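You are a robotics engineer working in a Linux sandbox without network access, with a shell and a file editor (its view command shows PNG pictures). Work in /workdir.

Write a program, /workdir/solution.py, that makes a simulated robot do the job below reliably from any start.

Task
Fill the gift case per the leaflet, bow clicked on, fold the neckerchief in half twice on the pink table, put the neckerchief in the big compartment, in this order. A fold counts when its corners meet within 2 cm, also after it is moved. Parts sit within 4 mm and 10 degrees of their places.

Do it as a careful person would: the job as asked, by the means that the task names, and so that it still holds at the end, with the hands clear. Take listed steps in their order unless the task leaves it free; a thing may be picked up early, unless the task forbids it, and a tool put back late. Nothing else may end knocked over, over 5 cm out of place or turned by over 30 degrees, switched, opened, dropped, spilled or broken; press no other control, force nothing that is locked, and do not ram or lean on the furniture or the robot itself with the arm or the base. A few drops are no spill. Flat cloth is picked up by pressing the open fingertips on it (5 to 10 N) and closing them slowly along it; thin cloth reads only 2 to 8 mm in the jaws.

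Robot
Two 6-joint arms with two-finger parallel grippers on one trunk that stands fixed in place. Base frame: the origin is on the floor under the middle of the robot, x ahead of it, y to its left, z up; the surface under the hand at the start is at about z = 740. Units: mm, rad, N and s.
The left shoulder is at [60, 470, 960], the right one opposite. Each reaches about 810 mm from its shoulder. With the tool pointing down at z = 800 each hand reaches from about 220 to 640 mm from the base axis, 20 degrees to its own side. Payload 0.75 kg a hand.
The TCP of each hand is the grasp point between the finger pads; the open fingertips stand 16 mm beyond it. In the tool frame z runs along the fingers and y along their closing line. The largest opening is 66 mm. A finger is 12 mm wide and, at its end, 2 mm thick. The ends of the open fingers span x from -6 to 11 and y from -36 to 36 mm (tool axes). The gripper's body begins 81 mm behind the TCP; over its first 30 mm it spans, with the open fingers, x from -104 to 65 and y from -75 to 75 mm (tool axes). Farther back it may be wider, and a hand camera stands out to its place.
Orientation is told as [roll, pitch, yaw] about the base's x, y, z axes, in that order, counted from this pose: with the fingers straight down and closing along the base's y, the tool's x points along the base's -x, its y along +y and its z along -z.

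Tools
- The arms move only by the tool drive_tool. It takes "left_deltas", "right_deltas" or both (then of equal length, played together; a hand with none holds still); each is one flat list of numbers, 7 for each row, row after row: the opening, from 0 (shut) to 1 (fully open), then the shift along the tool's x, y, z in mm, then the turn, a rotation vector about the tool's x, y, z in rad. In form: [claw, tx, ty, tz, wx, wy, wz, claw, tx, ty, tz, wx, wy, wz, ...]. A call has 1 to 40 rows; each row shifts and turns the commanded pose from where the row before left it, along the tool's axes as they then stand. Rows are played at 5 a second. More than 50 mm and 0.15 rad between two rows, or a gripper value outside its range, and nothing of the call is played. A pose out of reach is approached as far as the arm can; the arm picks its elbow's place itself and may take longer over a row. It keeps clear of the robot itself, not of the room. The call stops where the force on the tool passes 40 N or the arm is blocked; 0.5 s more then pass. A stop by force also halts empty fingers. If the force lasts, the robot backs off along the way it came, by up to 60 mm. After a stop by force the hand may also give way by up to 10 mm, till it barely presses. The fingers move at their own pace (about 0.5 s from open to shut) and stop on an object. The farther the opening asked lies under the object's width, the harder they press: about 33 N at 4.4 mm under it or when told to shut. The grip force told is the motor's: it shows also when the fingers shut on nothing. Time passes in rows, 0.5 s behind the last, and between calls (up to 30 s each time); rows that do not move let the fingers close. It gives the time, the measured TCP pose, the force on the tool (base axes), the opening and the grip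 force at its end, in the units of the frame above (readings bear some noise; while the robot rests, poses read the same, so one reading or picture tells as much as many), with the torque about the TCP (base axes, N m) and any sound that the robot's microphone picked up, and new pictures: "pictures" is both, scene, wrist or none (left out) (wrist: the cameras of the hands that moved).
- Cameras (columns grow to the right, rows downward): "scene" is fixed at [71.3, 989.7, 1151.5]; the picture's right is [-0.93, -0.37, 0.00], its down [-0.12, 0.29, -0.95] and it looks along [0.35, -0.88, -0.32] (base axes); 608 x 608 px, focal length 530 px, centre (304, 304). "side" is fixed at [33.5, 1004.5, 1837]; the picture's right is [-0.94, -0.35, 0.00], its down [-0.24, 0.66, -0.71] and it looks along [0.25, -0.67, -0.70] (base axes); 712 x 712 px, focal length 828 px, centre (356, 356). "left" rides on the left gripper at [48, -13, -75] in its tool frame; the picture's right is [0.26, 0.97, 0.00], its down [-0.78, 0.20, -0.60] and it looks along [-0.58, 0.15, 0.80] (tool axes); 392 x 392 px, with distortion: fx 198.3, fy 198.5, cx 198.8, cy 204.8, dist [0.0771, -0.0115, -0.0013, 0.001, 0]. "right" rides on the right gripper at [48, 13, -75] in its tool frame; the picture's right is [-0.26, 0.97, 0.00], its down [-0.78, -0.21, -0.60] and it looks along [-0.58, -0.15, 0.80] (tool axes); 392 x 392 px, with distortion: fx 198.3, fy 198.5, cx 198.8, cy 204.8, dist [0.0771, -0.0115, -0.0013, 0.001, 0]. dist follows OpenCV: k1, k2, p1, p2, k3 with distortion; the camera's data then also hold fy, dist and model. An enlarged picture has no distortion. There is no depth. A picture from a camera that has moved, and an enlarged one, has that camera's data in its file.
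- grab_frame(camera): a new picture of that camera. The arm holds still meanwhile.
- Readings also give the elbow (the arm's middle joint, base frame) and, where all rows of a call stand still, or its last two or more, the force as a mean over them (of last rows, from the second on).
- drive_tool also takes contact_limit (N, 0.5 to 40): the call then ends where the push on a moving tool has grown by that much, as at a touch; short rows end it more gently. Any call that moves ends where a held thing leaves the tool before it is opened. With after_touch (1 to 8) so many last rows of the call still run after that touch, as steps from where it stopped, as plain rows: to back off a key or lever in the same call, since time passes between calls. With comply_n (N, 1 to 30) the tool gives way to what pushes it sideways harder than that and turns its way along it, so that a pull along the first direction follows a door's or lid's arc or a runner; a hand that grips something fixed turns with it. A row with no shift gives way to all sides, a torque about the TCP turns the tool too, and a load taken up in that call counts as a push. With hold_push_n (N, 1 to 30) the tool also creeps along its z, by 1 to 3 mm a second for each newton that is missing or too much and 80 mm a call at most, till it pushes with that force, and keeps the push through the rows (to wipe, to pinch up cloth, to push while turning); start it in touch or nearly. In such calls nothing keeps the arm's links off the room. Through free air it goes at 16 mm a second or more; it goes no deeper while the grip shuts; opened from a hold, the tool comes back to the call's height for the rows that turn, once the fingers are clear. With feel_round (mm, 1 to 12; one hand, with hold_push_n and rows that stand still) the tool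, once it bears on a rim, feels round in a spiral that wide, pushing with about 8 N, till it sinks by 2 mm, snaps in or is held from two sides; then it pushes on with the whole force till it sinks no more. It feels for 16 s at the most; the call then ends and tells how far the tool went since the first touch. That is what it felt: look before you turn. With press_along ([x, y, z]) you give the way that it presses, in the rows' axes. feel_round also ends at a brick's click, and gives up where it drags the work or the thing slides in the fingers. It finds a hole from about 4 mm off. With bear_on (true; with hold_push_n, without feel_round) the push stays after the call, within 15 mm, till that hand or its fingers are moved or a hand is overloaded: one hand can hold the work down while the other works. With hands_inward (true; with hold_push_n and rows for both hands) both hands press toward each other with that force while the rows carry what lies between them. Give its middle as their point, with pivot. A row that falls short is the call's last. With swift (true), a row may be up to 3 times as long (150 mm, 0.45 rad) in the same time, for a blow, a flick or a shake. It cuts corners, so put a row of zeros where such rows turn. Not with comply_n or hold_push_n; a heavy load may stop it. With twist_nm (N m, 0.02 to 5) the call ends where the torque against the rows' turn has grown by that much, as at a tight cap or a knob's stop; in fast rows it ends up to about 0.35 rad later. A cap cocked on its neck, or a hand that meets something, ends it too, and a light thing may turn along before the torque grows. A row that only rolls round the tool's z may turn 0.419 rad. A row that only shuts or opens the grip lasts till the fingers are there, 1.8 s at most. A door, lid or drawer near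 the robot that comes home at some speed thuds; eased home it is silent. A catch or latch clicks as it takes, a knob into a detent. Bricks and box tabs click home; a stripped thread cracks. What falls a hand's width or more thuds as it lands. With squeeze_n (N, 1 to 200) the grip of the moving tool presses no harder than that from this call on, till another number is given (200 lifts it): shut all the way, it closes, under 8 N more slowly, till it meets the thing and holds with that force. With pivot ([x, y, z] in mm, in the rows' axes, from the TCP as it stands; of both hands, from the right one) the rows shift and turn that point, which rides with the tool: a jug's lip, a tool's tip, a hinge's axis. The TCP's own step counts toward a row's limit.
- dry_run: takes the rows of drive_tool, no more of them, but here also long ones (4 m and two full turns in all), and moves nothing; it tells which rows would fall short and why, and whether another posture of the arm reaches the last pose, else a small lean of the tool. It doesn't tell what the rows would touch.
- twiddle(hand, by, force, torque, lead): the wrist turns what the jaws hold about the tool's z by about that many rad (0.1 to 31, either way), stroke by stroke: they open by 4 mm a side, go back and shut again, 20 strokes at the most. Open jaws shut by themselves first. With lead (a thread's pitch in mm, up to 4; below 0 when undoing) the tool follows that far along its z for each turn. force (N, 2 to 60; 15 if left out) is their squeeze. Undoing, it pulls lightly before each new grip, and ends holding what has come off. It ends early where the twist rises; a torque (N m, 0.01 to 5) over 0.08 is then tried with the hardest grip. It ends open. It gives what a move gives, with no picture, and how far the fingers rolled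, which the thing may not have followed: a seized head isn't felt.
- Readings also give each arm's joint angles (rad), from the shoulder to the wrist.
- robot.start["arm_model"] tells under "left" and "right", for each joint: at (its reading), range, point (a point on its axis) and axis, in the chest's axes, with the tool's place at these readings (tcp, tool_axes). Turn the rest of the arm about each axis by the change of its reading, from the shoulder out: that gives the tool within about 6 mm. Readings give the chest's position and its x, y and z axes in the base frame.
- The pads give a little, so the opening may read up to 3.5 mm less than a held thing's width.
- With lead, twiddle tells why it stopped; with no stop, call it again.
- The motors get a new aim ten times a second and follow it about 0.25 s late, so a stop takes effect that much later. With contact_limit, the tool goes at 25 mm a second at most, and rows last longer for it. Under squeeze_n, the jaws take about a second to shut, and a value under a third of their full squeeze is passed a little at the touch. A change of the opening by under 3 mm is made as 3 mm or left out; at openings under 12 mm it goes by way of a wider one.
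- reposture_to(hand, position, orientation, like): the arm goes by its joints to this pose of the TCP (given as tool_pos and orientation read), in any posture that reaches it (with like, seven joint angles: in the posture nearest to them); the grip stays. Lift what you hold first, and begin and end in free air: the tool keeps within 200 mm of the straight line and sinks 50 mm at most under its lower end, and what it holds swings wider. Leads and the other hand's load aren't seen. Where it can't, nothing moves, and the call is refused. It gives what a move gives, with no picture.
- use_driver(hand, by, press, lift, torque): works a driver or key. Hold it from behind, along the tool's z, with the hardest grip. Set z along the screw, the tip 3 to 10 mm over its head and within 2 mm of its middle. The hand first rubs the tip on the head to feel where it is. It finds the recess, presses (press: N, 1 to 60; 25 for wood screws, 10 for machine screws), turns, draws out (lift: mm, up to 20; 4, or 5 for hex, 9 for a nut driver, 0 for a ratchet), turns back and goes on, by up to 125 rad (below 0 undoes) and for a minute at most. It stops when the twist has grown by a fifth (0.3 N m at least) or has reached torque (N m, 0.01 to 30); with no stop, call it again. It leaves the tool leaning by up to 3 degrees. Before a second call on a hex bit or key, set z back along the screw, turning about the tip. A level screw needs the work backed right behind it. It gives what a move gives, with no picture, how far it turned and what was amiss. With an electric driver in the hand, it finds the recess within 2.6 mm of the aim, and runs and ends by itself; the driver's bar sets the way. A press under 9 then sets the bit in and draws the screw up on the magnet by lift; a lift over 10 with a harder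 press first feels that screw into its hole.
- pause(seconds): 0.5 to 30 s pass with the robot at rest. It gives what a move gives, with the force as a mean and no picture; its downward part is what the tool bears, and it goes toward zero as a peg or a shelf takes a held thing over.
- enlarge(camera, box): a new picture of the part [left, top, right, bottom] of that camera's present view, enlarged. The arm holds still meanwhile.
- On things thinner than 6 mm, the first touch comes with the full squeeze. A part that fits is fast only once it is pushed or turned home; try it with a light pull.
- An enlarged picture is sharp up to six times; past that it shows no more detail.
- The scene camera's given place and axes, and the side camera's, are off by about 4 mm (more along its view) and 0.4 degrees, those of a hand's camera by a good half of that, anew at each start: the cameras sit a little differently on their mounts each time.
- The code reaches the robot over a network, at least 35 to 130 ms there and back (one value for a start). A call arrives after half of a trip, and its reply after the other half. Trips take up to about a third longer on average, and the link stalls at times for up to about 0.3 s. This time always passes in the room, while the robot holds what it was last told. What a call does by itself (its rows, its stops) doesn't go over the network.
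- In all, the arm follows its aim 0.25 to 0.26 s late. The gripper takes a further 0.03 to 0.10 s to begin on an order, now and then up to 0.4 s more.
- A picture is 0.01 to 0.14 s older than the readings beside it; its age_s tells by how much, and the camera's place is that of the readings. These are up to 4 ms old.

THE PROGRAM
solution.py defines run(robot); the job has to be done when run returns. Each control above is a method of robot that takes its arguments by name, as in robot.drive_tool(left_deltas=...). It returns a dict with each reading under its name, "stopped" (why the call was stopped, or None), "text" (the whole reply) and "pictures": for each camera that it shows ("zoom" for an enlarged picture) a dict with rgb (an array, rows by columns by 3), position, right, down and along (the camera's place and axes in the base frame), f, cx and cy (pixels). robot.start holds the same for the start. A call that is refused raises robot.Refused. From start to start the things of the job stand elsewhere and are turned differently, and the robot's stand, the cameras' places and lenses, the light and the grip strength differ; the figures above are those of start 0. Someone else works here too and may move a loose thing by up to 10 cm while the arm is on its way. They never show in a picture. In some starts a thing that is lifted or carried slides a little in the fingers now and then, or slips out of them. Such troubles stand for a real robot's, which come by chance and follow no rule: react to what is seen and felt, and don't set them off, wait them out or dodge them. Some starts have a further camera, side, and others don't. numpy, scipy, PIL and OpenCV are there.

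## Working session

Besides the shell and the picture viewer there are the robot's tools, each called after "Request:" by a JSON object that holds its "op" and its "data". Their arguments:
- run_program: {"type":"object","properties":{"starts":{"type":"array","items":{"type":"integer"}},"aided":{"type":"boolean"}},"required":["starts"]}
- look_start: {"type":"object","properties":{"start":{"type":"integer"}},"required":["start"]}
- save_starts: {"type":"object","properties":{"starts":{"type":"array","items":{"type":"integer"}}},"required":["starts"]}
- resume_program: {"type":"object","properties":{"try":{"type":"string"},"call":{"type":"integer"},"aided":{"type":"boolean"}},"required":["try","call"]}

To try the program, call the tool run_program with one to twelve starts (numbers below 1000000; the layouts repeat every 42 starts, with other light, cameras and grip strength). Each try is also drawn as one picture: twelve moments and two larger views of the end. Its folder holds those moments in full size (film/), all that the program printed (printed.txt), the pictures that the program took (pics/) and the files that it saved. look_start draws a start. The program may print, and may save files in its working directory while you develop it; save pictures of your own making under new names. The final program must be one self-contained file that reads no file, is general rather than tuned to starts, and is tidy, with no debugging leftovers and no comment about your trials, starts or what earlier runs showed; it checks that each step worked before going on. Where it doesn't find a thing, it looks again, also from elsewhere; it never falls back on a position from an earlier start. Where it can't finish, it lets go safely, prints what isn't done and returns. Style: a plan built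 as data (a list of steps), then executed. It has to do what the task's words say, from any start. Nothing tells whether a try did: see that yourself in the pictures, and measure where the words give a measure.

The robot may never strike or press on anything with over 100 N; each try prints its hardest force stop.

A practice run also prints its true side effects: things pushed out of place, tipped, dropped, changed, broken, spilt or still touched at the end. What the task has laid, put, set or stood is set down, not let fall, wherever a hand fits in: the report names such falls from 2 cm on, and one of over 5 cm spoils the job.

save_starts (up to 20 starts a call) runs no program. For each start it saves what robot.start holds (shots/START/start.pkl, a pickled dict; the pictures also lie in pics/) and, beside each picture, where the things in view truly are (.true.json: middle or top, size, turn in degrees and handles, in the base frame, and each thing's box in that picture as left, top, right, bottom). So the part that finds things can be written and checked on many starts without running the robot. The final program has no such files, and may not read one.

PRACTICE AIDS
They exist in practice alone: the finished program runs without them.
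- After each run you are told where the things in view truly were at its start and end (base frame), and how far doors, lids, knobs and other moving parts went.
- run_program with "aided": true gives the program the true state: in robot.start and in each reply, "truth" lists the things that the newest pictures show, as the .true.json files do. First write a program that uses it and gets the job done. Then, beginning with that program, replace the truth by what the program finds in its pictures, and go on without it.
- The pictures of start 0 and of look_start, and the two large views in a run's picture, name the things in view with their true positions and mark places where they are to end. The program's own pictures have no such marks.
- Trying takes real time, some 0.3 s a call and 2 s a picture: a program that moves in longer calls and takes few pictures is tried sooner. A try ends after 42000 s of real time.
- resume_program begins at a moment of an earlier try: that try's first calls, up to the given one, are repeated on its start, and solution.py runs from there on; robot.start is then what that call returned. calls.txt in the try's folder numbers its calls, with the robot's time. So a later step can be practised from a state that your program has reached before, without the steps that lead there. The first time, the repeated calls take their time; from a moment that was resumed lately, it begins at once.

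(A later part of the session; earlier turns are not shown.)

```bash
cd /workdir && cat src/s1_geometry.py src/s6_world.py src/s7_routes.py
```

```text
"""Fill the gift case, fold the neckerchief twice and lay it in the big compartment.

All things are known by shape and colour only.  Their places, and the errors of the arms and
cameras, are estimated together from outlines in the pictures.  Units: mm, rad, N.
"""
import copy
import functools
import itertools

import cv2
import numpy as np
from numpy.linalg import inv, norm
from scipy.spatial import ConvexHull
from scipy.spatial.transform import Rotation

# ---------------------------------------------------------------------------------------------
# Geometry and kinematics
# ---------------------------------------------------------------------------------------------

TABLE_Z = 740.0
UP = np.array([0.0, 0.0, 1.0])
TOOL_DOWN = np.diag([-1.0, 1.0, -1.0, 1.0])
FINGERTIP = np.array([4.5, 0.0, 16.0])
FULL_OPENING = 66.0

SHOULDERS = {"left": np.array([60.0, 470.0, 960.0]), "right": np.array([60.0, -470.0, 960.0])}
LINKS = np.array([[0, 0, 0], [0, 0, 0], [59.5, 0, 300], [0, 0, 0], [0, 0, 300], [0, 0, 199.75]])
AXES = np.eye(3)[[2, 1, 1, 2, 1, 2]]
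JOINT_MIN = np.array([-3.05, -1.81, 0.45, -3.05, 0.15, -3.05])
JOINT_MAX = np.array([3.05, 1.22, 2.9, 3.05, 2.19, 3.05])


class Trouble(Exception):
    """A step did not work out."""


class Slipped(Trouble):
    """A move ended early, since something gave way between the fingers."""


def frame(shift=(0, 0, 0), turn=(0, 0, 0)):
    pose = np.eye(4)
    pose[:3, :3] = cv2.Rodrigues(np.array(turn, float))[0]
    pose[:3, 3] = shift
    return pose


def yawed(angle):
    return frame(turn=(0, 0, angle))


def raised(pose, height):
    return frame((0, 0, height)) @ pose


def apply(pose, points):
    return np.asarray(points, float) @ pose[:3, :3].T + pose[:3, 3]


def turn_of(pose):
    return Rotation.from_matrix(pose[:3, :3]).as_rotvec()


def heading(vector):
    return np.arctan2(vector[1], vector[0])


def unit(vector):
    return vector / (norm(vector, axis=-1, keepdims=True) + 1e-12)


def between(start, end, count):
    """Evenly spaced poses after start, up to end."""
    shift, turn = end[:3, 3] - start[:3, 3], turn_of(inv(start) @ end)
    return [frame(shift * k / count) @ start @ frame(turn=turn * k / count) for k in range(1, count + 1)]


def line(start, end, step, turn_step=0.1):
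    shift, turn = end[:3, 3] - start[:3, 3], turn_of(inv(start) @ end)
    return between(start, end, int(max(norm(shift) / step, norm(turn) / turn_step)) + 1)


def link_frames(side, joints):
    frames = [frame(SHOULDERS[side])]
    for link, axis, angle in zip(LINKS, AXES, joints):
        frames.append(frames[-1] @ frame(link, axis * angle))
    return frames[1:]


def joints_for(side, pose):
    """Elbow-up joint angles for a tool pose; beyond reach the arm comes out straight."""
    wrist = pose[:3, 3] - LINKS[5, 2] * pose[:3, 2] - SHOULDERS[side]
    upper, fore, crank = norm(LINKS[2]), LINKS[4, 2], np.arctan2(LINKS[2, 0], LINKS[2, 2])
    bend = np.arccos(np.clip((wrist @ wrist - upper ** 2 - fore ** 2) / (2 * upper * fore), -1, 1))
    waist = heading(wrist)
    shoulder = (np.arctan2(norm(wrist[:2]), wrist[2]) - crank
                - np.arctan2(fore * np.sin(bend), upper + fore * np.cos(bend)))
    elbow = bend + crank
    rest = (yawed(waist) @ frame(turn=(0, shoulder + elbow, 0))).T @ pose
    return np.array([waist, shoulder, elbow, heading(rest[:, 2]), np.arccos(np.clip(rest[2, 2], -1, 1)),
                     np.arctan2(rest[2, 1], -rest[2, 0])])


def joint_axes(frames):
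    return np.array([f[:3, :3] @ axis for f, axis in zip(frames, AXES)]), np.array([f[:3, 3] for f in frames])


def gravity_torques(frames):
    axes, origins = joint_axes(frames)
    torques = np.zeros(6)
    for link, mass, centre in ((1, 0.8, (20, 0, 220)), (3, 0.7, (0, 0, 170)), (5, 0.9, (-10, 0, -110))):
        arms = apply(frames[link], centre) - origins
        torques[:link + 1] += (9.81e-3 * mass * (arms[:, 0] * axes[:, 1] - arms[:, 1] * axes[:, 0]))[:link + 1]
    return torques


# ---------------------------------------------------------------------------------------------
# The workplace as the robot knows it
# ---------------------------------------------------------------------------------------------

def surface_points(shape, spacing):
    """Points along all edges of a shape."""
    starts, ends = shape.points[shape.edges[:, 0]], shape.points[shape.edges[:, 1]]
    points = np.vstack([np.linspace(a, b, int(norm(b - a) / spacing) + 2) for a, b in zip(starts, ends)])
    return points[np.unique((points / (spacing / 2)).round(), axis=0, return_index=True)[1]]


ARM_POINTS = {link: surface_points(ARM_SHAPES[link], 18) for link in (3, 5)}
FINGER_POINTS = surface_points(fingers(20), 9)


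def hand_at(tip, yaw, lean=0.0, towards=None):
    """A tool pose by its fingertips' place; with lean they point out along the heading towards."""
    towards = yaw if towards is None else towards
    return frame(tip, (0, 0, towards)) @ frame(turn=(0, -lean, 0)) @ yawed(yaw - towards) @ TOOL_DOWN @ frame(-FINGERTIP)


class World:
    def __init__(self, robot):
        self.robot, self.belief, self.dice = robot, Belief(), np.random.default_rng(0)
        self.arms = {side: Arm(robot, self.belief, side) for side in SHOULDERS}
        self.cameras, self.balances, self.first_views = {}, {}, {}
        self.case, self.cloth, self.racks, self.parts, self.things = None, None, [], [], []
        for name, picture in robot.start["pictures"].items():
            self.add_camera(name, picture)
        self.fixed_cameras = [name for name in self.cameras if name not in self.arms]

    def add_camera(self, name, picture):
        axes = Rotation.from_matrix(np.array([picture[key] for key in ("right", "down", "along")]).T)
        pose = frame(picture["position"], axes.as_rotvec())
        if name in self.arms:
            tool = self.arms[name].tool
            camera = Node(self.belief, tool, inv(tool.pose()) @ pose, (2.5, 2, 3.5, 0.004, 0.004, 0.004), name=name)
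        else:
            camera = Node(self.belief, None, pose, (6, 6, 6, 0.006, 0.006, 0.006), name=name)
        view = View(picture, camera)
        pixels = view.project(block(np.arange(230, 700, 10), np.arange(-450, 450, 10), [TABLE_Z]))
        colours = sample(view.rgb, pixels[view.shows(pixels)][None])[0]
        pink = (abs(tint(colours) - COLOURS["table"][0]) < (0.13, 0.18, 0.6)).all(1)
        self.cameras[name] = camera
        self.balances[name] = TABLE_RGB / np.median(colours[pink], 0) if pink.sum() > 50 else np.ones(3)
        self.first_views[name] = View(picture, camera, self.balances[name], self.arm_shapes())

    def add(self, name, shape):
        return Node(self.belief, None, np.eye(4), np.zeros(6), shape, name)

    def scene(self, without=None):
        """The things on the table and the furniture, as (shape, pose)."""
        return [(TABLE, np.eye(4)), (STAND, np.eye(4))] + [(node.shape, node.pose()) for node in self.things
                                                           if node is not without]

    def arm_shapes(self):
        return [entry for arm in self.arms.values() for entry in arm.shapes()]

    def develop(self, name, picture):
        """A view in which the known things have their usual brightness."""
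        view = View(picture, self.cameras[name], self.balances[name], self.arm_shapes())
        pixels = view.grid(24)
        colours, tints = cast(view, self.scene() + view.arms, pixels)[3], sample(view.tints, pixels[None])[0]
        excess = [0.0] * 10
        for colour, weight in (("table", 4), ("cream", 2), ("rack", 1), ("wood", 1), ("purple", 1)):
            misses = tints[colours == colour] - COLOURS[colour][0]
            excess += list(misses[norm(misses[:, :2], axis=1) < 0.12, 2]) * weight
        return View(picture, view.camera, self.balances[name] * np.exp(-1.1 * np.median(excess)), view.arms)

    def picture(self, name, points=None):
        """A new view from a camera, enlarged round the given points; None if it can't show them."""
        camera, whole = self.cameras[name], self.first_views[name]
        if points is None:
            return self.develop(name, self.robot.grab_frame(camera=name)["pictures"][name])
        pixels = whole.project(apply(whole.pose @ inv(camera.pose()), points))
        if not whole.shows(pixels).any():
            return None
        pixels = np.clip(pixels, 0, whole.size)
        width = int(np.clip(np.ptp(pixels, axis=0).max() * 1.1 + 16, whole.size[0] / 6, whole.size.min()))
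        corner = np.clip((pixels.min(0) + pixels.max(0) - width) / 2, 0, whole.size - width).astype(int)
        reply = self.robot.enlarge(camera=name, box=[*corner.tolist(), *(corner + width).tolist()])
        return self.develop(name, reply["pictures"]["zoom"])

    def pictures(self, arm, points=None):
        views = [self.picture(name, points) for name in self.fixed_cameras + [arm.side]]
        return [view for view in views if view]

    def fit(self, views, node, need=0.5):
        return fit(views, node, self.scene(node), self.dice, need)

    def choose(self, node, views, guesses, enough=np.inf):
        """Keeps the best confirmed of the guesses (bonus, pose or None for the present one, spread)."""
        before = best = (UNSEEN + 0.08, self.belief.mean, self.belief.cov, node.parent, node.anchor)
        for bonus, pose, spread in guesses:
            self.belief.mean, self.belief.cov = before[1].copy(), before[2].copy()
            node.parent, node.anchor = before[3:]
            if pose is None:
                node.loosen(spread)
            else:
                node.put(None, pose, spread)
            merit = bonus + self.fit(views, node, 0)
            note("candidate", node.name, node.pose()[:3, 3], bonus, merit - bonus)  # DEV
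            if merit > best[0]:
                best = (merit, self.belief.mean, self.belief.cov, node.parent, node.anchor)
            if best[0] > enough:
                break
        _, self.belief.mean, self.belief.cov, node.parent, node.anchor = best
        return best is not before

    def identify(self, node, views, candidates, spread):
        """Puts the node at one of the candidates (score, pose), if the views confirm it."""
        guesses = [(0.5 * score - 0.05, pose, spread) for score, pose in candidates
                   if score > max(0.04, 0.5 * candidates[0][0])]
        found = self.choose(node, views, guesses)
        if found and node not in self.things:
            self.things.append(node)
        return found

    def track(self, node, views, spread, scales=(1, 4, 4, 12)):
        """Measures a node again that has likely moved by the spread, but maybe by much more."""
        return self.choose(node, views, [(-0.03 * np.log(scale), None, np.multiply(spread, scale))
                                         for scale in scales], 0.7)


# ---------------------------------------------------------------------------------------------
# Finding a way
# ---------------------------------------------------------------------------------------------

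class Room:
    """What one arm has to keep clear of."""

    def __init__(self, world, arm, ignore=(), parked=False):
        self.arm = arm
        solids = [(TABLE, np.eye(4)), (STAND, np.eye(4))]
        solids += [(node.shape, node.pose()) for node in world.things if node not in ignore and node is not arm.held]
        solids += [entry for other in world.arms.values() if other is not arm and not parked for entry in other.shapes()]
        self.solids = [(shape, inv(pose)) for shape, pose in solids]

    def gap(self, points, enough=30.0):
        gap = enough
        for shape, inverse in self.solids:
            local = apply(inverse, points)
            local = local[((local > shape.low - gap) & (local < shape.high + gap)).all(1)]
            if len(local):
                gap = min(gap, shape.distances(local).min())
        return gap

    def arm_gap(self, pose):
        frames = link_frames(self.arm.side, joints_for(self.arm.side, pose))
        return self.gap(np.vstack([apply(frames[link], points) for link, points in ARM_POINTS.items()]))


def finger_points(opening):
    return FINGER_POINTS + np.sign(FINGER_POINTS) * (0, opening / 2 - 10, 0)


def within_reach(arm, pose):
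    """The pose, shifted level towards or away from the shoulder as little as it takes."""
    outwards = unit((pose[:3, 3] - LINKS[5, 2] * pose[:3, 2] - SHOULDERS[arm.side]) * (1, 1, 0))
    for shift in sorted(range(-400, 200, 5), key=abs):
        if arm.reaches(frame(outwards * shift) @ pose):
            return frame(outwards * shift) @ pose
    raise Trouble("out of reach")


def route(arm, goal, load, height, tuck):
    """Poses that lift the load to the height, swing it over, tucked in by so many mm, and lower it."""
    def lifted(pose):
        return raised(pose, max(0, TABLE_Z + height - apply(pose, load)[:, 2].min()))

    start = arm.pose()
    ends = [within_reach(arm, lifted(pose)) for pose in (start, goal)]
    first, last = (joints_for(arm.side, pose) for pose in ends)
    count = int(max(norm(ends[1][:3, 3] - ends[0][:3, 3]) / 35, abs(last - first).max() / 0.13, tuck / 12)) + 1
    swing = []
    for share in np.arange(1, count) / count:
        pose = link_frames(arm.side, first + (last - first) * share)[-1]
        inwards = unit((SHOULDERS[arm.side] - pose[:3, 3]) * (1, 1, 0))
        swing.append(within_reach(arm, lifted(frame(inwards * tuck * np.sin(np.pi * share)) @ pose)))
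    return line(start, ends[0], 22) + swing + ends[1:] + line(ends[1], goal, 18)


def travel(world, arm, goal):
    """Takes the hand to the goal, over and round whatever is in the way."""
    room, load = Room(world, arm), finger_points(max(arm.grip, arm.tool.opening))
    if arm.held:
        load = np.r_[load, apply(arm.held.local(), surface_points(arm.held.shape, 12))]

    def clearance(pose):
        return min(room.gap(apply(pose, load)), room.arm_gap(pose))

    wanted, routes = min(14, clearance(arm.pose()) - 1, clearance(goal) - 1), []
    lowest = 0 if norm((goal - arm.pose())[:2, 3]) < 20 else 62
    for tuck, height in itertools.product((0, 70, 140), (lowest, 90, 118, 170)):
        poses = route(arm, goal, load, height, tuck)
        routes.append((min(map(clearance, poses)), poses))
        if routes[-1][0] >= wanted:
            break
    gap, poses = max(routes, key=lambda entry: entry[0])
    if gap < min(wanted, 3) - 2:
        raise Trouble("no free way for the arm")
    arm.follow([arm.tool.readings_at(pose) for pose in poses])


def park(world, arm):
    rest = hand_at(SHOULDERS[arm.side] * (1, 1.25, 1) + (250, 0, 0), 0)
    if norm(arm.pose()[:3, 3] - rest[:3, 3]) > 60:
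        travel(world, arm, rest)


def make_way(world, arm):
    for other in world.arms.values():
        if other is not arm:
            park(world, other)
```

```bash
cd /workdir && cat src/s9_assembly.py; cat src/dev.py
```

```text
# ---------------------------------------------------------------------------------------------
# Filling the case
# ---------------------------------------------------------------------------------------------

class Place:
    """Where a part belongs in the case, or rests in another holder.

    The way in leads through the given offsets from there, with the hand stirring by so many mm
    along x and y.
    """

    def __init__(self, middle, yaw, way, stir=(0, 0), clicks=False, holder=None):
        self.local, self.way = frame(middle, (0, 0, yaw)), np.array(way, float)
        self.stir, self.clicks, self.holder, self.height = stir, clicks, holder, way[0][2] + 5

    def pose(self, world, offset=(0, 0, 0)):
        return (self.holder or world.case).pose() @ frame(offset) @ self.local

    def offsets(self):
        pace = 0.5 if any(self.stir) else 4.0
        steps = np.vstack([np.linspace(a, b, int((a - b)[2] / pace) + 2)[1:] for a, b in zip(self.way, self.way[1:])])
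        angles = np.arange(len(steps) - 2)
        steps[:-2, :2] += np.c_[np.cos(angles), np.sin(angles)] * self.stir
        return steps


def strain(arm, pose, lift):
    """How awkward a pose is for the arm; infinite if it, or the pose so much higher, is out of reach."""
    lean = np.arccos(np.clip(-pose[2, 2], -1, 1))
    if lean > 1.25:
        return np.inf
    joints = arm.tool.readings_at(pose)
    margin = min((joints - JOINT_MIN).min(), (JOINT_MAX - joints).min())
    if margin < 0.04 or not arm.reaches(raised(pose, lift)):
        return np.inf
    return lean + 0.05 / margin + 0.08 * abs(joints[5]) + 0.1 * abs(joints[3])


def best_turn(room, kind, pose, grasp, opening, lift):
    """Of the tool poses that the part's symmetry allows for a grasp: (cost, pose) of the best."""
    options = [pose @ yawed(angle) @ grasp for angle in spins(kind.symmetry)]
    best = np.inf, None
    for cost, option in sorted(((strain(room.arm, o, lift), o) for o in options), key=lambda entry: entry[0]):
        if cost >= best[0]:
            break
        gap = min(room.gap(apply(option, finger_points(opening)), 15), room.arm_gap(option) - 6)
        if gap > 1 and cost + 2 / gap < best[0]:
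            best = cost + 2 / gap, option
    return best


def plan_grasp(world, part, start, goal, lift):
    """The best (cost, arm, tool pose) to take a part at start so that it can be set down at goal."""
    kind, best = part.kind, (np.inf, None, None)
    for arm in world.arms.values():
        room = Room(world, arm, [part], parked=True)
        for (x, z), tilt in itertools.product(kind.grips, np.radians(sorted(range(-150, 151, 5), key=abs))):
            grasp = frame((x, 0, z), (0, tilt, 0)) @ TOOL_DOWN @ frame(-FINGERTIP)
            leans = [np.arccos(np.clip(-(pose @ grasp)[2, 2], -1, 1)) for pose in (start, goal) if pose[2, 2] > 0.9]
            if sum(leans) < best[0]:
                setting = best_turn(room, kind, goal, grasp, kind.width + 8, lift)[0]
                if setting < best[0]:
                    taking, pose = best_turn(room, kind, start, grasp, kind.width + 18, 25)
                    if setting + taking < best[0]:
                        best = setting + taking, arm, pose
    return best


def around(node, margin):
    low, high = node.shape.low - margin, node.shape.high + margin
    return apply(node.pose(), block(*zip(low, high)))


def sight_landmarks(world, arm, views):
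    """Brings the case, and with it the arm's calibration, up to date."""
    world.track(world.case, views, on_table(0.8, 0.006))
    for node in world.racks + [part for part in world.parts if part.place and part.kind in (LONG, SHORT)]:
        world.fit(views, node, 0.55)
    if not arm.held:
        world.fit([view for view in views if view.camera.name == arm.side], arm.hand, 0.55)


def check_loose_parts(world, views):
    """Finds those parts again that have been moved."""
    gone = [part for part in world.parts if part in world.things and not part.parent
            and world.fit(views, part, np.inf) < UNSEEN - 0.05]
    if gone:
        note("GONE", [part.name for part in gone])  # DEV
        world.things = [node for node in world.things if node not in gone]
        table = TableMap(views, world.scene()[2:])
        for part in gone:
            find_part(world, part, table)


def take(world, part, goal, lift):
    """Picks the part up so that it can be set down at the goal; gives the arm that holds it."""
    kind = part.kind
    cost, arm, pose = plan_grasp(world, part, part.pose(), goal, lift)
    if arm is None:
        raise Trouble("no way to grasp it")
    note("take", part.name, arm.side, cost, np.degrees(joints_for(arm.side, pose)), np.degrees(np.arccos(-pose[2, 2])))  # DEV
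    grasp = inv(part.pose()) @ pose
    make_way(world, arm)
    arm.grip = kind.width + 18
    above = apply(part.pose(), part.shape.points)[:, 2].max() + 14 - apply(pose, FINGERTIP)[2]
    travel(world, arm, within_reach(arm, raised(pose, TABLE_Z + 135 - pose[2, 3])))
    views = world.pictures(arm)
    sight_landmarks(world, arm, views)
    check_loose_parts(world, views)
    if part not in world.things or norm((part.pose() @ grasp - pose)[:3, 3]) > 8:
        raise Trouble("it has been moved")
    travel(world, arm, within_reach(arm, raised(pose, above)))
    views = world.pictures(arm, around(part, 25))
    sight_landmarks(world, arm, views)
    if not world.track(part, views, on_table(2, 0.05)):
        world.things.remove(part)
        raise Trouble("it is not where it was")
    compare(world, [part.name])  # DEV
    if norm(turn_of(inv(pose) @ part.pose() @ grasp)) > 0.2 or norm((part.pose() @ grasp - pose)[:3, 3]) > 10:
        raise Trouble("it has been moved")
    pose = part.pose() @ grasp
    arm.settle(raised(pose, above - 9), 1.6)
    arm.settle(pose, 1.5, height=1.5)
    arm.set_grip(0, squeeze_n=kind.squeeze)
    note("gripped", arm.tool.opening)  # DEV
    if abs(arm.tool.opening - kind.width + 1) > 4.5 or arm.tool.opening < 0.3:
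        raise Trouble("the fingers missed it")
    held = inv(grasp)
    held[[0, 2], 3] = (inv(arm.pose()) @ part.pose())[[0, 2], 3]
    part.put(arm.tool, held, kind.slip + (0.5, 0.25, 0.5, 0.013, 0.015, 0.013))
    part.place = None
    arm.held = part
    arm.move(raised(arm.pose(), 20))
    return arm


def sight_held(world, arm, place):
    """Measures the held part and its place together."""
    part = arm.held
    views = world.pictures(arm, np.r_[around(part, 5), apply(place.pose(world), centred(70, 70, 30))])
    sight_landmarks(world, arm, views)
    if arm.tool.opening < 0.3 or not world.track(part, views, part.kind.slip):
        raise Trouble("it is not in the hand")
    note("held", world.belief.mean[part.slots] * [1, 1, 1, 57, 57, 57])  # DEV
    compare(world, [part.name])  # DEV


def misfit(world, part, place):
    """How far the part is off its place: (shift in the place's axes, angle)."""
    pose = inv(place.pose(world)) @ part.pose()
    turns = spins(120 if part.kind.symmetry > 8 else part.kind.symmetry)
    return pose[:3, 3], min(norm(turn_of(yawed(angle) @ pose)) for angle in turns)


def insert(world, arm, place):
    """One try at leading the held part into its place; tells whether it is in."""
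    part, kind = arm.held, arm.held.kind
    pose = best_turn(Room(world, arm), kind, place.pose(world), inv(part.local()), kind.width + 8, place.height)[1]
    if pose is None:
        raise Trouble("its place is out of reach")
    spin = inv(place.pose(world)) @ pose @ part.local()

    def tool_at(*offset):
        return place.pose(world, offset) @ spin @ inv(part.local())

    def height():
        return misfit(world, part, place)[0][2]

    travel(world, arm, within_reach(arm, tool_at(0, 0, place.height + 6)))
    sight_held(world, arm, place)
    arm.settle(tool_at(*place.way[0]), point=part.local()[:3, 3])
    arm.heard = ""
    arm.follow([arm.tool.readings_at(tool_at(*offset)) for offset in place.offsets()])
    note("entered", (arm.pose() - tool_at(*place.way[-1]))[:3, 3], arm.force)  # DEV
    entered = height() < place.way[-1, 2] + 4.5
    if entered:
        sight_held(world, arm, place)
        shift, angle = misfit(world, part, place)
        note("misfit", shift, np.degrees(angle))  # DEV
        if any(place.stir):
            entered = norm(shift[:2]) < 3 and shift[2] < place.way[-1, 2] + 5 and angle * part.shape.radius < 4
        else:
            arm.settle(tool_at(0, 0, 3), 1.0, part.local()[:3, 3])
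    if entered:
        arm.move(tool_at(0, 0, -1.5), step=4)
        note("down", (arm.pose() - tool_at(0, 0, 0))[:3, 3], arm.force, arm.heard)  # DEV
        entered = height() < 4
    if place.clicks:
        for force in (10, 16, 22, 28, 34):
            if entered and not arm.heard:
                arm.push(-force * UP)
                note("push", force, height(), arm.force, arm.heard)  # DEV
        entered = bool(arm.heard)
        arm.move(raised(arm.pose(), 0.5))
    if not entered:
        note("RETRY", part.name)  # DEV
        arm.move(within_reach(arm, raised(arm.pose(), place.height - height())), step=5)
    return entered


def withdraw(arm, opening, height):
    """Opens the fingers and draws them straight up, till their tips are at that height."""
    arm.set_grip(min(opening, FULL_OPENING))
    arm.move(within_reach(arm, raised(arm.pose(), max(0, height - apply(arm.pose(), FINGER_POINTS)[:, 2].min()))))


def seat(world, arm, place):
    """Sets the held part into the place, lets go and measures where it has ended."""
    part, spread = arm.held, (1.5, 1.5, 1.5, 0.02, 0.02, 0.02)
    if not any(insert(world, arm, place) for _ in range(5)):
        raise Trouble("it does not go in")
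    part.put(None, part.pose(), spread)
    arm.held = None
    withdraw(arm, part.kind.width + 9, around(part, 0)[:, 2].max() + 15)
    views = world.pictures(arm, around(part, 30))
    sight_landmarks(world, arm, views)
    if not place.holder:
        part.put(world.case, inv(world.case.pose()) @ part.pose(), np.zeros(6))
    seen = world.track(part, views, spread)
    shift, angle = misfit(world, part, place)
    note("SEATED", part.name[:5], seen, shift, np.degrees(angle), "true", true_misfit(part, place))  # DEV
    if not seen:
        world.things.remove(part)
    elif not place.holder and norm(shift) < 3.3 and angle < 0.13:
        part.place = place


def resting_places(world, arm):
    """Free rack slots and spots on the table where the held part could be set down."""
    part, room = arm.held, Room(world, arm, parked=True)
    for rack, pose in free_slots(world, part):
        yield Place(pose[:3, 3], 0, [(0, 0, 16), (0, 0, 5)], (1.5, 1.5), holder=rack)
    ground = world.add("table", None)
    circle = turned([(r, TABLE_Z + 14) for r in np.arange(0, part.shape.high[0] + 60, 15)])
    spots = block(np.arange(290, 560, 20), world.case.pose()[1, 3] + np.arange(-300, 460, 20), [0])
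    for spot in sorted(spots, key=lambda spot: abs(norm((spot - SHOULDERS[arm.side])[:2]) - 430)):
        if room.gap(circle + spot) > 10:
            for yaw in spins(8, np.pi):
                yield Place(spot + (TABLE_Z - part.shape.low[2]) * UP, yaw, [(0, 0, 16), (0, 0, 9)], holder=ground)


def let_go(world):
    """Sets down what the hands hold, and takes them clear."""
    put_cloth_down(world)
    for arm in world.arms.values():
        part = arm.held
        if part and arm.tool.opening < max(0.3, part.kind.width - 6):
            world.things.remove(part)
            part = arm.held = None
        if part:
            room = Room(world, arm)
            for place in resting_places(world, arm):
                if best_turn(room, part.kind, place.pose(world), inv(part.local()), part.kind.width + 8, 30)[0] < 3:
                    seat(world, arm, place)
                    break
        elif arm.tip()[2] < TABLE_Z + 105:
            withdraw(arm, arm.tool.opening + 10, TABLE_Z + 110)


def fit_part(world, kind, place):
    """Fetches a part of that kind and sets it into the place."""
    holder = next((arm for arm in world.arms.values() if arm.held), None)
    parts = [part for part in world.parts if part.kind is kind and not part.place]
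    if not any(part in world.things for part in parts):
        search_for_parts(world)
    parts = [part for part in parts if part in world.things]
    if not parts:
        raise Trouble("it is not to be seen")
    part = holder.held if holder else min(parts, key=lambda part: norm(misfit(world, part, place)[0]))
    seat(world, holder or take(world, part, place.pose(world), place.height), place)
    if not part.place:
        raise Trouble("it does not sit right")


def draw_case_near(world):
    """Where the clip is at the very end of the arm's reach, pulls the case up to 3 cm nearer."""
    card, case = next(part for part in world.parts if part.kind is GREETING), world.case.pose()
    arm = min(world.arms.values(), key=lambda a: norm(card.pose()[:3, 3] - SHOULDERS[a.side]))
    excess = norm((apply(case, (PIN_X, CLIP_Y, 0)) - arm.tool.mount.pose()[:3, 3])[:2]) - 655
    handle = np.array([-112, 103.5 * np.sign(SHOULDERS[arm.side][1]), 0])
    room, hull = Room(world, arm, [world.case], parked=True), surface_points(CASE, 15) + (0, 0, 10)
    pulls = [unit(handle) * length for length in (30, 24, 18, 12) if length < excess]
    pulls = [pull for pull in pulls if room.gap(apply(case, hull + pull)) > 7]
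    grasp = hand_at(handle + (0, 0, 22), 0)
    if not pulls or not arm.reaches(case @ grasp) or room.gap(apply(case @ grasp, finger_points(24))) < 4:
        return
    make_way(world, arm)
    arm.grip = 24
    travel(world, arm, raised(case @ grasp, 30))
    arm.settle(raised(case @ grasp, 20), 2.0)
    arm.move(case @ grasp)
    arm.set_grip(0, squeeze_n=30)
    arm.move(case @ frame(pulls[0]) @ inv(case) @ arm.pose(), step=4)
    world.case.anchor = world.case.anchor @ frame(pulls[0])
    arm.set_grip(18)
    arm.move(raised(arm.pose(), 60))
    world.track(world.case, world.pictures(arm, around(world.case, 20)), on_table(4, 0.03))
    note("PULLED", inv(case) @ world.case.pose()[:, 3])  # DEV


import contextlib, pickle, time, os, traceback
np.set_printoptions(precision=2, suppress=True, linewidth=200)
DEV = dict(n=0, t=0.0, moves=[], draw=True, dir='.', last=None)


def note(*words):
    print('%.0f' % DEV['t'], *[('%.2f' % w if isinstance(w, (float, np.floating)) else w.round(1) if isinstance(w, np.ndarray) and w.dtype.kind == 'f' else w) for w in words])


def record(reply):
    DEV['t'] = reply['time_s']
    if reply['stopped'] or 'short' in reply['text'] or 'measured one' in reply['text']:
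        note('STOP', [l[:40] + l[40:].split('as the arm can')[-1][:90] for l in reply['text'].split('\n') if 'stopped in' in l or 'reach' in l])


def trace(view, node, outline, share):
    if not DEV['draw']:
        return
    if not hasattr(view, 'im'):
        DEV['n'] += 1
        view.id = DEV['n']
        view.im = np.clip(view.rgb[..., ::-1], 0, 255).astype(np.uint8).copy()
        view.k = 0
    if len(outline) >= 12:
        view.pose = view.camera.pose()
        off, q = outline.match(2)
        for u, g in zip(outline.pixels, q):
            cv2.circle(view.im, tuple(np.round(u * 16).astype(int)), 6, (0, 255, 0) if g > 0.25 else (255, 255, 0), -1, cv2.LINE_AA, 4)
        view.k += 1
        cv2.putText(view.im, '%s %.2f' % (node.name, share), (3, 14 + 12 * view.k), 0, 0.4, (255, 255, 255), 1)
    cv2.imwrite('%s/v%03d_%s.jpg' % (DEV['dir'], view.id, view.camera.name), view.im, [1, 92])


class Recorder:
    def __init__(self, robot):
        self.robot, self.start, self.Refused, self.log, self.truth = robot, robot.start, robot.Refused, [('start', {}, robot.start)], {}

    def __getattr__(self, name):
        def call(**k):
            r = getattr(self.robot, name)(**k)
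            self.log.append((name, k, r))
            if r.get('truth'):
                new = {t['name'] for t in r['truth']}
                same = DEV.get('truth_t') == DEV['t']
                DEV['truth'] = r['truth'] + [t for t in DEV.get('truth') or [] if t['name'] not in new or (same and t['centre'] not in [u.get('centre') for u in r['truth']] if 'centre' in t else False)]
                DEV['truth_t'] = DEV['t']
            return r
        return call


def devrun(main):
    def go(robot):
        rec = Recorder(robot)
        with contextlib.redirect_stdout(open('out.txt', 'w', buffering=1)):
            try:
                t = time.time()
                main(rec)
            except Exception:
                print(traceback.format_exc())
            finally:
                print('real', time.time() - t, 'cpu', time.process_time())
                pickle.dump(DEV['moves'], open('moves.pkl', 'wb'))
                pickle.dump([(n, k, {a: ({c: {d: e for d, e in p.items() if d != 'rgb'} for c, p in b.items()} if a == 'pictures' else b) for a, b in r.items()}) for n, k, r in rec.log], open('log.pkl', 'wb'))
    return go


def compare(world, names=None):
    tr = DEV.get('truth') or []
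    c = [t for t in tr if t['name'] == 'gift case']
    if not c:
        return
    M = frame((*c[0]['centre'][:2], 740), (0, 0, np.radians(c[0]['yaw'] + 90))) @ inv(world.case.pose())
    out = []
    for p in world.things:
        T = M @ p.pose()
        ts = [t for t in tr if t['name'] == p.name]
        if names and (p.name not in names or p is not next(x for x in world.parts if x.name == p.name and not x.place)):
            continue
        if ts:
            t = min(ts, key=lambda t: norm(T[:3, 3] - t['centre']))
            n = 360 / getattr(getattr(p, 'kind', None), 'symmetry', 4)
            out.append('%s %s %.0f' % (p.name[:5], (T[:3, 3] - t['centre']).round(1), 0 if n < 20 else (np.degrees(heading(T[:, 0])) - t.get('yaw', 0) + 45) % 90 - 45))
        else:
            out.append('%s @%s %.0f' % (p.name[:7], T[:3, 3].round(), np.degrees(heading(T[:, 0]))))
    note('ERR', '; '.join(out), 'MISSING', [p.name for p in world.parts if p not in world.things])


def true_misfit(part, place):
    tr = DEV.get('truth') or []
    c = [t for t in tr if t['name'] == 'gift case']
    ts = [t for t in tr if t['name'] == part.name]
    if not c or not ts:
        return None
    M = inv(frame((*c[0]['centre'][:2], 740), (0, 0, np.radians(c[0]['yaw'] + 90))))
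    t = min(ts, key=lambda t: norm(apply(M, t['centre']) - place.local[:3, 3]))
    return '%s yaw %s tilt %s case %s %s' % ((apply(M, t['centre']) - place.local[:3, 3]).round(1), t['yaw'], t.get('tilt'), c[0]['centre'][:2], c[0]['yaw'])


def all_steps(robot, first=0, last=99):
    world = DEV['world'] = World(robot)
    for name, f, a in PLAN[:2] + PLAN[max(first, 2):last]:
        note('STEP', name)
        if not carry_out(world, name, f, a):
            return note('FAILED', name)


def variant():
    for k in range(99):
        try:
            os.mkdir('/workdir/tmp/var/%d' % k)
            note('VARIANT', k)
            return k
        except FileExistsError:
            pass


def true(world):
    """true corners in the belief's frame (tied by the case)"""
    for cam in world.fixed_cameras[::-1] + ['right', 'left']:
        tr = world.robot.grab_frame(camera=cam).get('truth') if world.robot.start.get('truth') else None
        t = [t for t in tr or [] if t['name'] == 'neckerchief']
        if t:
            c = DEV['corners'] = np.array(t[0]['own_corners'], float); DEV['top'] = int(t[0]['top_z'] - 740), t[0].get('lies_open')
            if world.cloth.layers == 1 and c[:, 2].max() < 742 and norm(c[0] - c[3]) > 300:
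                DEV['M'] = world.cloth.pose() @ inv(frame((*c.mean(0)[:2], 740), (0, 0, heading(c[2] - c[1] + c[3] - c[0]))))
            return apply(DEV.get('M', np.eye(4)), c)


def ints(a):
    return str(np.round(a).astype(int).tolist()).replace(' ', '')


def near(world, tag, F):
    c = true(world)
    if c is not None:
        d = apply(inv(F), c); note(tag, ints(d[norm(d, axis=1) < 60]))


def filled(world, arm):
    K = world.case.pose(); r = Room(world, arm, world.things)
    r.solids += [(CASE, inv(K))] + [(a[0].shape, inv(K @ a[1].local)) for _, _, a in PLAN if len(a) == 2 and isinstance(a[0], Kind)]
    return int(r.arm_gap(arm.pose()))


def held(world, tag, F, arms):
    c = true(world)
    if c is not None:
        ds = [apply(inv(F), c) - apply(inv(F), a.tip()) for a in arms]
        note(tag + str(world.cloth.layers), *[ints(d[norm(d, axis=1) < 70]) for d in ds], *[filled(world, a) for a in arms])


def shot(world, tag, pts=None):
    if DEV.get('shots') is not False and world.robot.start.get('truth'):
        if pts is None:
            m = true(world); pts = np.r_[m + 30, m - 30, m - (70, 0, 0)]
        v = world.picture('scene', pts); DEV['k'] = DEV.get('k', 0) + 1
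        if v:
            cv2.imwrite('c%02d_%s%d.jpg' % (DEV['k'], tag, world.cloth.layers), np.clip(v.rgb[..., ::-1], 0, 255).astype(np.uint8))


def result(world, tag, F):
    c = true(world)
    if c is not None:
        pairs = [(0, 3), (1, 2)] if world.cloth.layers == 1 else list(itertools.combinations(range(4), 2))
        d = np.array([c[i] - c[j] for i, j in pairs])
        rel = (d if len(d) == 2 else c[:3] - c[3]) @ F[:3, :3]
        note(tag + str(world.cloth.layers), 'gap %d xy %d' % (round(norm(d, axis=1).max()), round(norm(d[:, :2], axis=1).max())), ints(rel), ints(apply(inv(F), c)[3 if len(rel) == 3 else 2, :2]), *DEV['top'])
        shot(world, tag)


def hem_result(world, tag, hem):
    if hem.fold.layers > 1 or tag != 'LAND':
        result(world, tag, hem.place @ frame((0, -hem.half - hem.fold.insets["right"], 0)))


def checkpoint(world, tag, extra=None):
    import sys, types
    if not DEV.get('checkpoints'):
        return
    m = sys.modules[__name__] = types.ModuleType(__name__); m.__dict__.update(globals())

    class P(pickle.Pickler):
        def persistent_id(self, o):
            return 'robot' if o is world.robot else 'none' if isinstance(o, np.ndarray) and o.size > 140000 and o is not world.belief.cov else known.get(id(o))
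    known = constants(); known = {id(v): k for k, v in known.items()}
    P(open('cp_%s.pkl' % tag, 'wb')).dump((world, extra, {k: DEV[k] for k in ('M', 't') if k in DEV}))
    note('CHECKPOINT', tag, len(world.robot.log) - 1)


def constants():
    c = {k: v for k, v in globals().items() if isinstance(v, (Shape, Kind))}
    c.update({'plan%d_%d' % (i, j): a for i, step in enumerate(PLAN) for j, a in enumerate(step[2])})
    return c


def restore(robot, tags):
    """finds the checkpoint whose joints match robot.start"""
    import sys, types, glob
    m = sys.modules[__name__] = types.ModuleType(__name__); m.__dict__.update(globals()); known = constants()

    class U(pickle.Unpickler):
        def persistent_load(self, k):
            return robot if k == 'robot' else known.get(k)
    for f in sorted(glob.glob('/workdir/runs/%s.pkl' % tags)):
        world, extra, dev = U(open(f, 'rb')).load()
        if all(norm(a.tool.joints - joints_for(s, frame(robot.start[s + '_tool_pos'], Rotation.from_euler('xyz', robot.start[s + '_orientation']).as_rotvec()) @ TOOL_DOWN)) < 0.004 for s, a in world.arms.items()):
            DEV.update(dev); note('RESTORED', f.split('/')[-2:])
            return world, extra
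    raise Trouble('no checkpoint')


def draw_silhouette(views, grid, mask, free):
    ims = [np.uint8(np.clip(sample(v.rgb, v.project(grid))[..., ::-1], 0, 255)) * v.shows(v.project(grid))[..., None] for v in views]
    ims = [cv2.resize(i, None, fx=2, fy=2) for i in ims]
    for i in ims:
        cv2.drawContours(i, cv2.findContours(cv2.resize(np.uint8(mask), None, fx=2, fy=2), cv2.RETR_LIST, cv2.CHAIN_APPROX_NONE)[0], -1, (0, 255, 0), 1)
    DEV['k'] = DEV.get('k', 0) + 1
    cv2.imwrite('s%02d.jpg' % DEV['k'], np.hstack([i[110:-110, 110:-110][::-1] for i in ims]))
```

```bash
cd /workdir && ls runs | tail -8; for d in runs/066_*; do echo == $d; ls $d | tr '\n' ' ' | cut -c1-300; echo; done; cat runs/066_*5/out.txt 2>/dev/null | head -0; for s in 5 17 9 18; do d=$(ls -d runs/066_* | grep -E "[^0-9]0*$s\$"); echo "=== $d"; grep -vE "settle|candidate|touch" $d/out.txt | cut -c1-230 | tail -22; done
```

```text
064_start53
065_start17
066_start17
066_start18
066_start25
066_start31
066_start5
066_start9
== runs/066_start17
calls.txt film film.png log.pkl moves.pkl out.txt pics printed.txt s01.jpg s02.jpg s03.jpg s04.jpg solution.py 

== runs/066_start18
c05_up1.jpg c08_REL1.jpg c16_up2.jpg calls.txt cp_fold1.pkl cp_over1.pkl cp_over2.pkl film film.png log.pkl moves.pkl out.txt pics printed.txt s01.jpg s02.jpg s03.jpg s04.jpg s06.jpg s07.jpg s09.jpg s10.jpg s11.jpg s12.jpg s13.jpg s14.jpg s15.jpg s17.jpg s18.jpg s19.jpg solution.py 

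== runs/066_start25
c05_up1.jpg c08_REL1.jpg c16_up2.jpg c19_LAND2.jpg c20_REL2.jpg c21_END2.jpg c26_FLAT4.jpg c27_INCASE4.jpg c29_FINAL4.jpg calls.txt cp_fold1.pkl cp_fold2.pkl cp_over1.pkl cp_over2.pkl cp_ready.pkl film film.png log.pkl moves.pkl out.txt pics printed.txt s01.jpg s02.jpg s03.jpg s04.jpg s06.jpg s07.jp

== runs/066_start31
c05_up1.jpg c08_REL1.jpg c16_up2.jpg c19_LAND2.jpg c20_REL2.jpg c21_END2.jpg c26_FLAT4.jpg c27_INCASE4.jpg c29_FINAL4.jpg calls.txt cp_fold1.pkl cp_fold2.pkl cp_over1.pkl cp_over2.pkl cp_ready.pkl film film.png log.pkl moves.pkl out.txt pics printed.txt s01.jpg s02.jpg s03.jpg s04.jpg s06.jpg s07.jp

== runs/066_start5
calls.txt film film.png log.pkl moves.pkl out.txt pics printed.txt s01.jpg s02.jpg solution.py 

== runs/066_start9
c05_up1.jpg c08_REL1.jpg calls.txt cp_fold1.pkl cp_over1.pkl film film.png log.pkl moves.pkl out.txt pics printed.txt s01.jpg s02.jpg s03.jpg s04.jpg s06.jpg s07.jpg s09.jpg s10.jpg s11.jpg s12.jpg s13.jpg solution.py 

=== runs/066_start5
0 STEP look round
49 ERR gift  [  0.  -0. -25.] 0; leaflet @[622. -70. 740.] -3; long ra @[415. 202. 740.] -0; short r @[285. 315. 740.] 0; necke [ 0.4 -0.8  0. ] -2; soap  [0.6 0.5 0. ] 0; incen [0.4 1.2 0. ] 0; rose  [0.4 0.2 0. ] 0; amber [-0.3 
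49 STEP draw the case near
75 PULLED [-20.6  21.    0.    1. ]
75 STEP first fold
78 PLACE [ 258.5 -152.7]
85 STAGE [ 9.5 -8.3] -3.73
98 STAGE [ 1.  -2.7] -0.25
103 CORNER right [[-3,-1,0]]
110 CORNER left [[-1,-2,0]]
first fold: out of reach
127 TROUBLE out of reach
first fold: out of reach
127 TROUBLE out of reach
127 FAILED first fold
real 275.6462941169739 cpu 18.908322519
=== runs/066_start17
0 STEP look round
48 ERR gift  [  0.   0. -25.] 0; leaflet @[ 712. -422.  740.] 37; long ra @[415. 202. 740.] -0; short r @[285. 315. 740.] 0; necke [ 0.2 -0.6  0. ] 5; soap  [-0.2  0.7  0. ] -0; incen [0.9 1.3 0. ] 0; rose  [-0.2  0.6  0. ] 0; amb
48 STEP draw the case near
75 PULLED [-19.8  22.5   0.    1. ]
75 STEP first fold
78 PLACE [ 256. -145.]
85 STAGE [25.4  6.7] 3.63
101 STAGE [-8.1  1. ] 1.23
119 STAGE [-5.3 -0.1] 1.10
124 CORNER right [[1,-1,0]]
131 CORNER left [[-1,-1,0]]
143 STOP ["left hand out of reach, approached as fa: row 4 (row 4: the arm would meet the robot's body; short by 4.0 mm and 0.0 rad)"]
first fold: the arm was stopped
143 TROUBLE the arm was stopped
153 PLACE [ 256. -145.]
165 STAGE [-4.4 -0.7] 0.98
169 CORNER right [[-1,-1,0]]
176 CORNER left [[-2,-1,0]]
first fold: out of reach
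194 TROUBLE out of reach
194 FAILED first fold
real 461.8700466156006 cpu 20.372016205
=== runs/066_start9
150 SEEN right [[-2,-3,0]]
155 CHECKPOINT over1 94
162 REL1 gap 11 xy 8 [[-8,-2,8],[5,6,2]] [-1,-5] 10 0.49
175 OUTLINE [ 365.7 -270.9] 91.97 [331.2 154. ] [159.3 346.3]
175 CHECKPOINT fold1 106
175 STEP swing the neckerchief round
199 STEP second fold
202 PLACE [ 266. -146.]
208 OUTLINE [ 397.5 -275.4] 2.16 [329.5 154.8] [346.3 159.4]
208 STAGE [-39.5 -56. ] -1.28
227 OUTLINE [ 438.2 -218.3] 1.81 [329.6 153.6] [346.3 159.3]
227 STAGE [ 5. -1.] -1.62
233 CORNER right [[0,-4,2],[-5,0,0]]
240 CORNER left []
258 STOP ["left hand out of reach, approached as fa: row 4 (row 4: the arm would meet the robot's body; short by 3.0 mm and 0.0 rad)"]
second fold: the arm was stopped
258 TROUBLE the arm was stopped
260 STOP ["left hand out of reach, approached as fa: row 1 (row 1: the arm would meet the robot's body; short by 33.0 mm and 0.052 rad)"]
second fold: the arm was stopped
260 TROUBLE the arm was stopped
260 FAILED second fold
real 801.7120053768158 cpu 21.296431066
=== runs/066_start18
194 PLACE [ 266. -145.]
200 OUTLINE [ 395.8 -280.7] 4.64 [330.1 153.8] [346.  159.4]
200 STAGE [-45.3 -69.8] 1.20
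219 OUTLINE [ 436.  -217.8] 2.79 [329.4 152. ] [345.1 158.2]
219 STAGE [ 1.5 -5. ] -0.64
225 CORNER right [[3,4,12],[-4,-4,0]]
232 CORNER left []
251 TEST ['r', 'l'] [1.8, 1.7]
251 HELD2 [[-7,-12,1],[-2,-23,9]] [] 18 23
258 SEEN left []
258 SEEN right [[-1,0,5],[-2,-2,0]]
265 SEEN left []
265 SEEN right [[-2,1,6],[-3,-4,0]]
270 CHECKPOINT over2 167
second fold: out of reach
270 TROUBLE out of reach
282 PLACE [ 268.5 -145. ]
296 OUTLINE [ 357.6 -179.3] -4.68 [146.7 155.4] [166. 155.]
second fold: the neckerchief does not lie folded in half
296 TROUBLE the neckerchief does not lie folded in half
296 FAILED second fold
real 1007.119393825531 cpu 23.520052132
```

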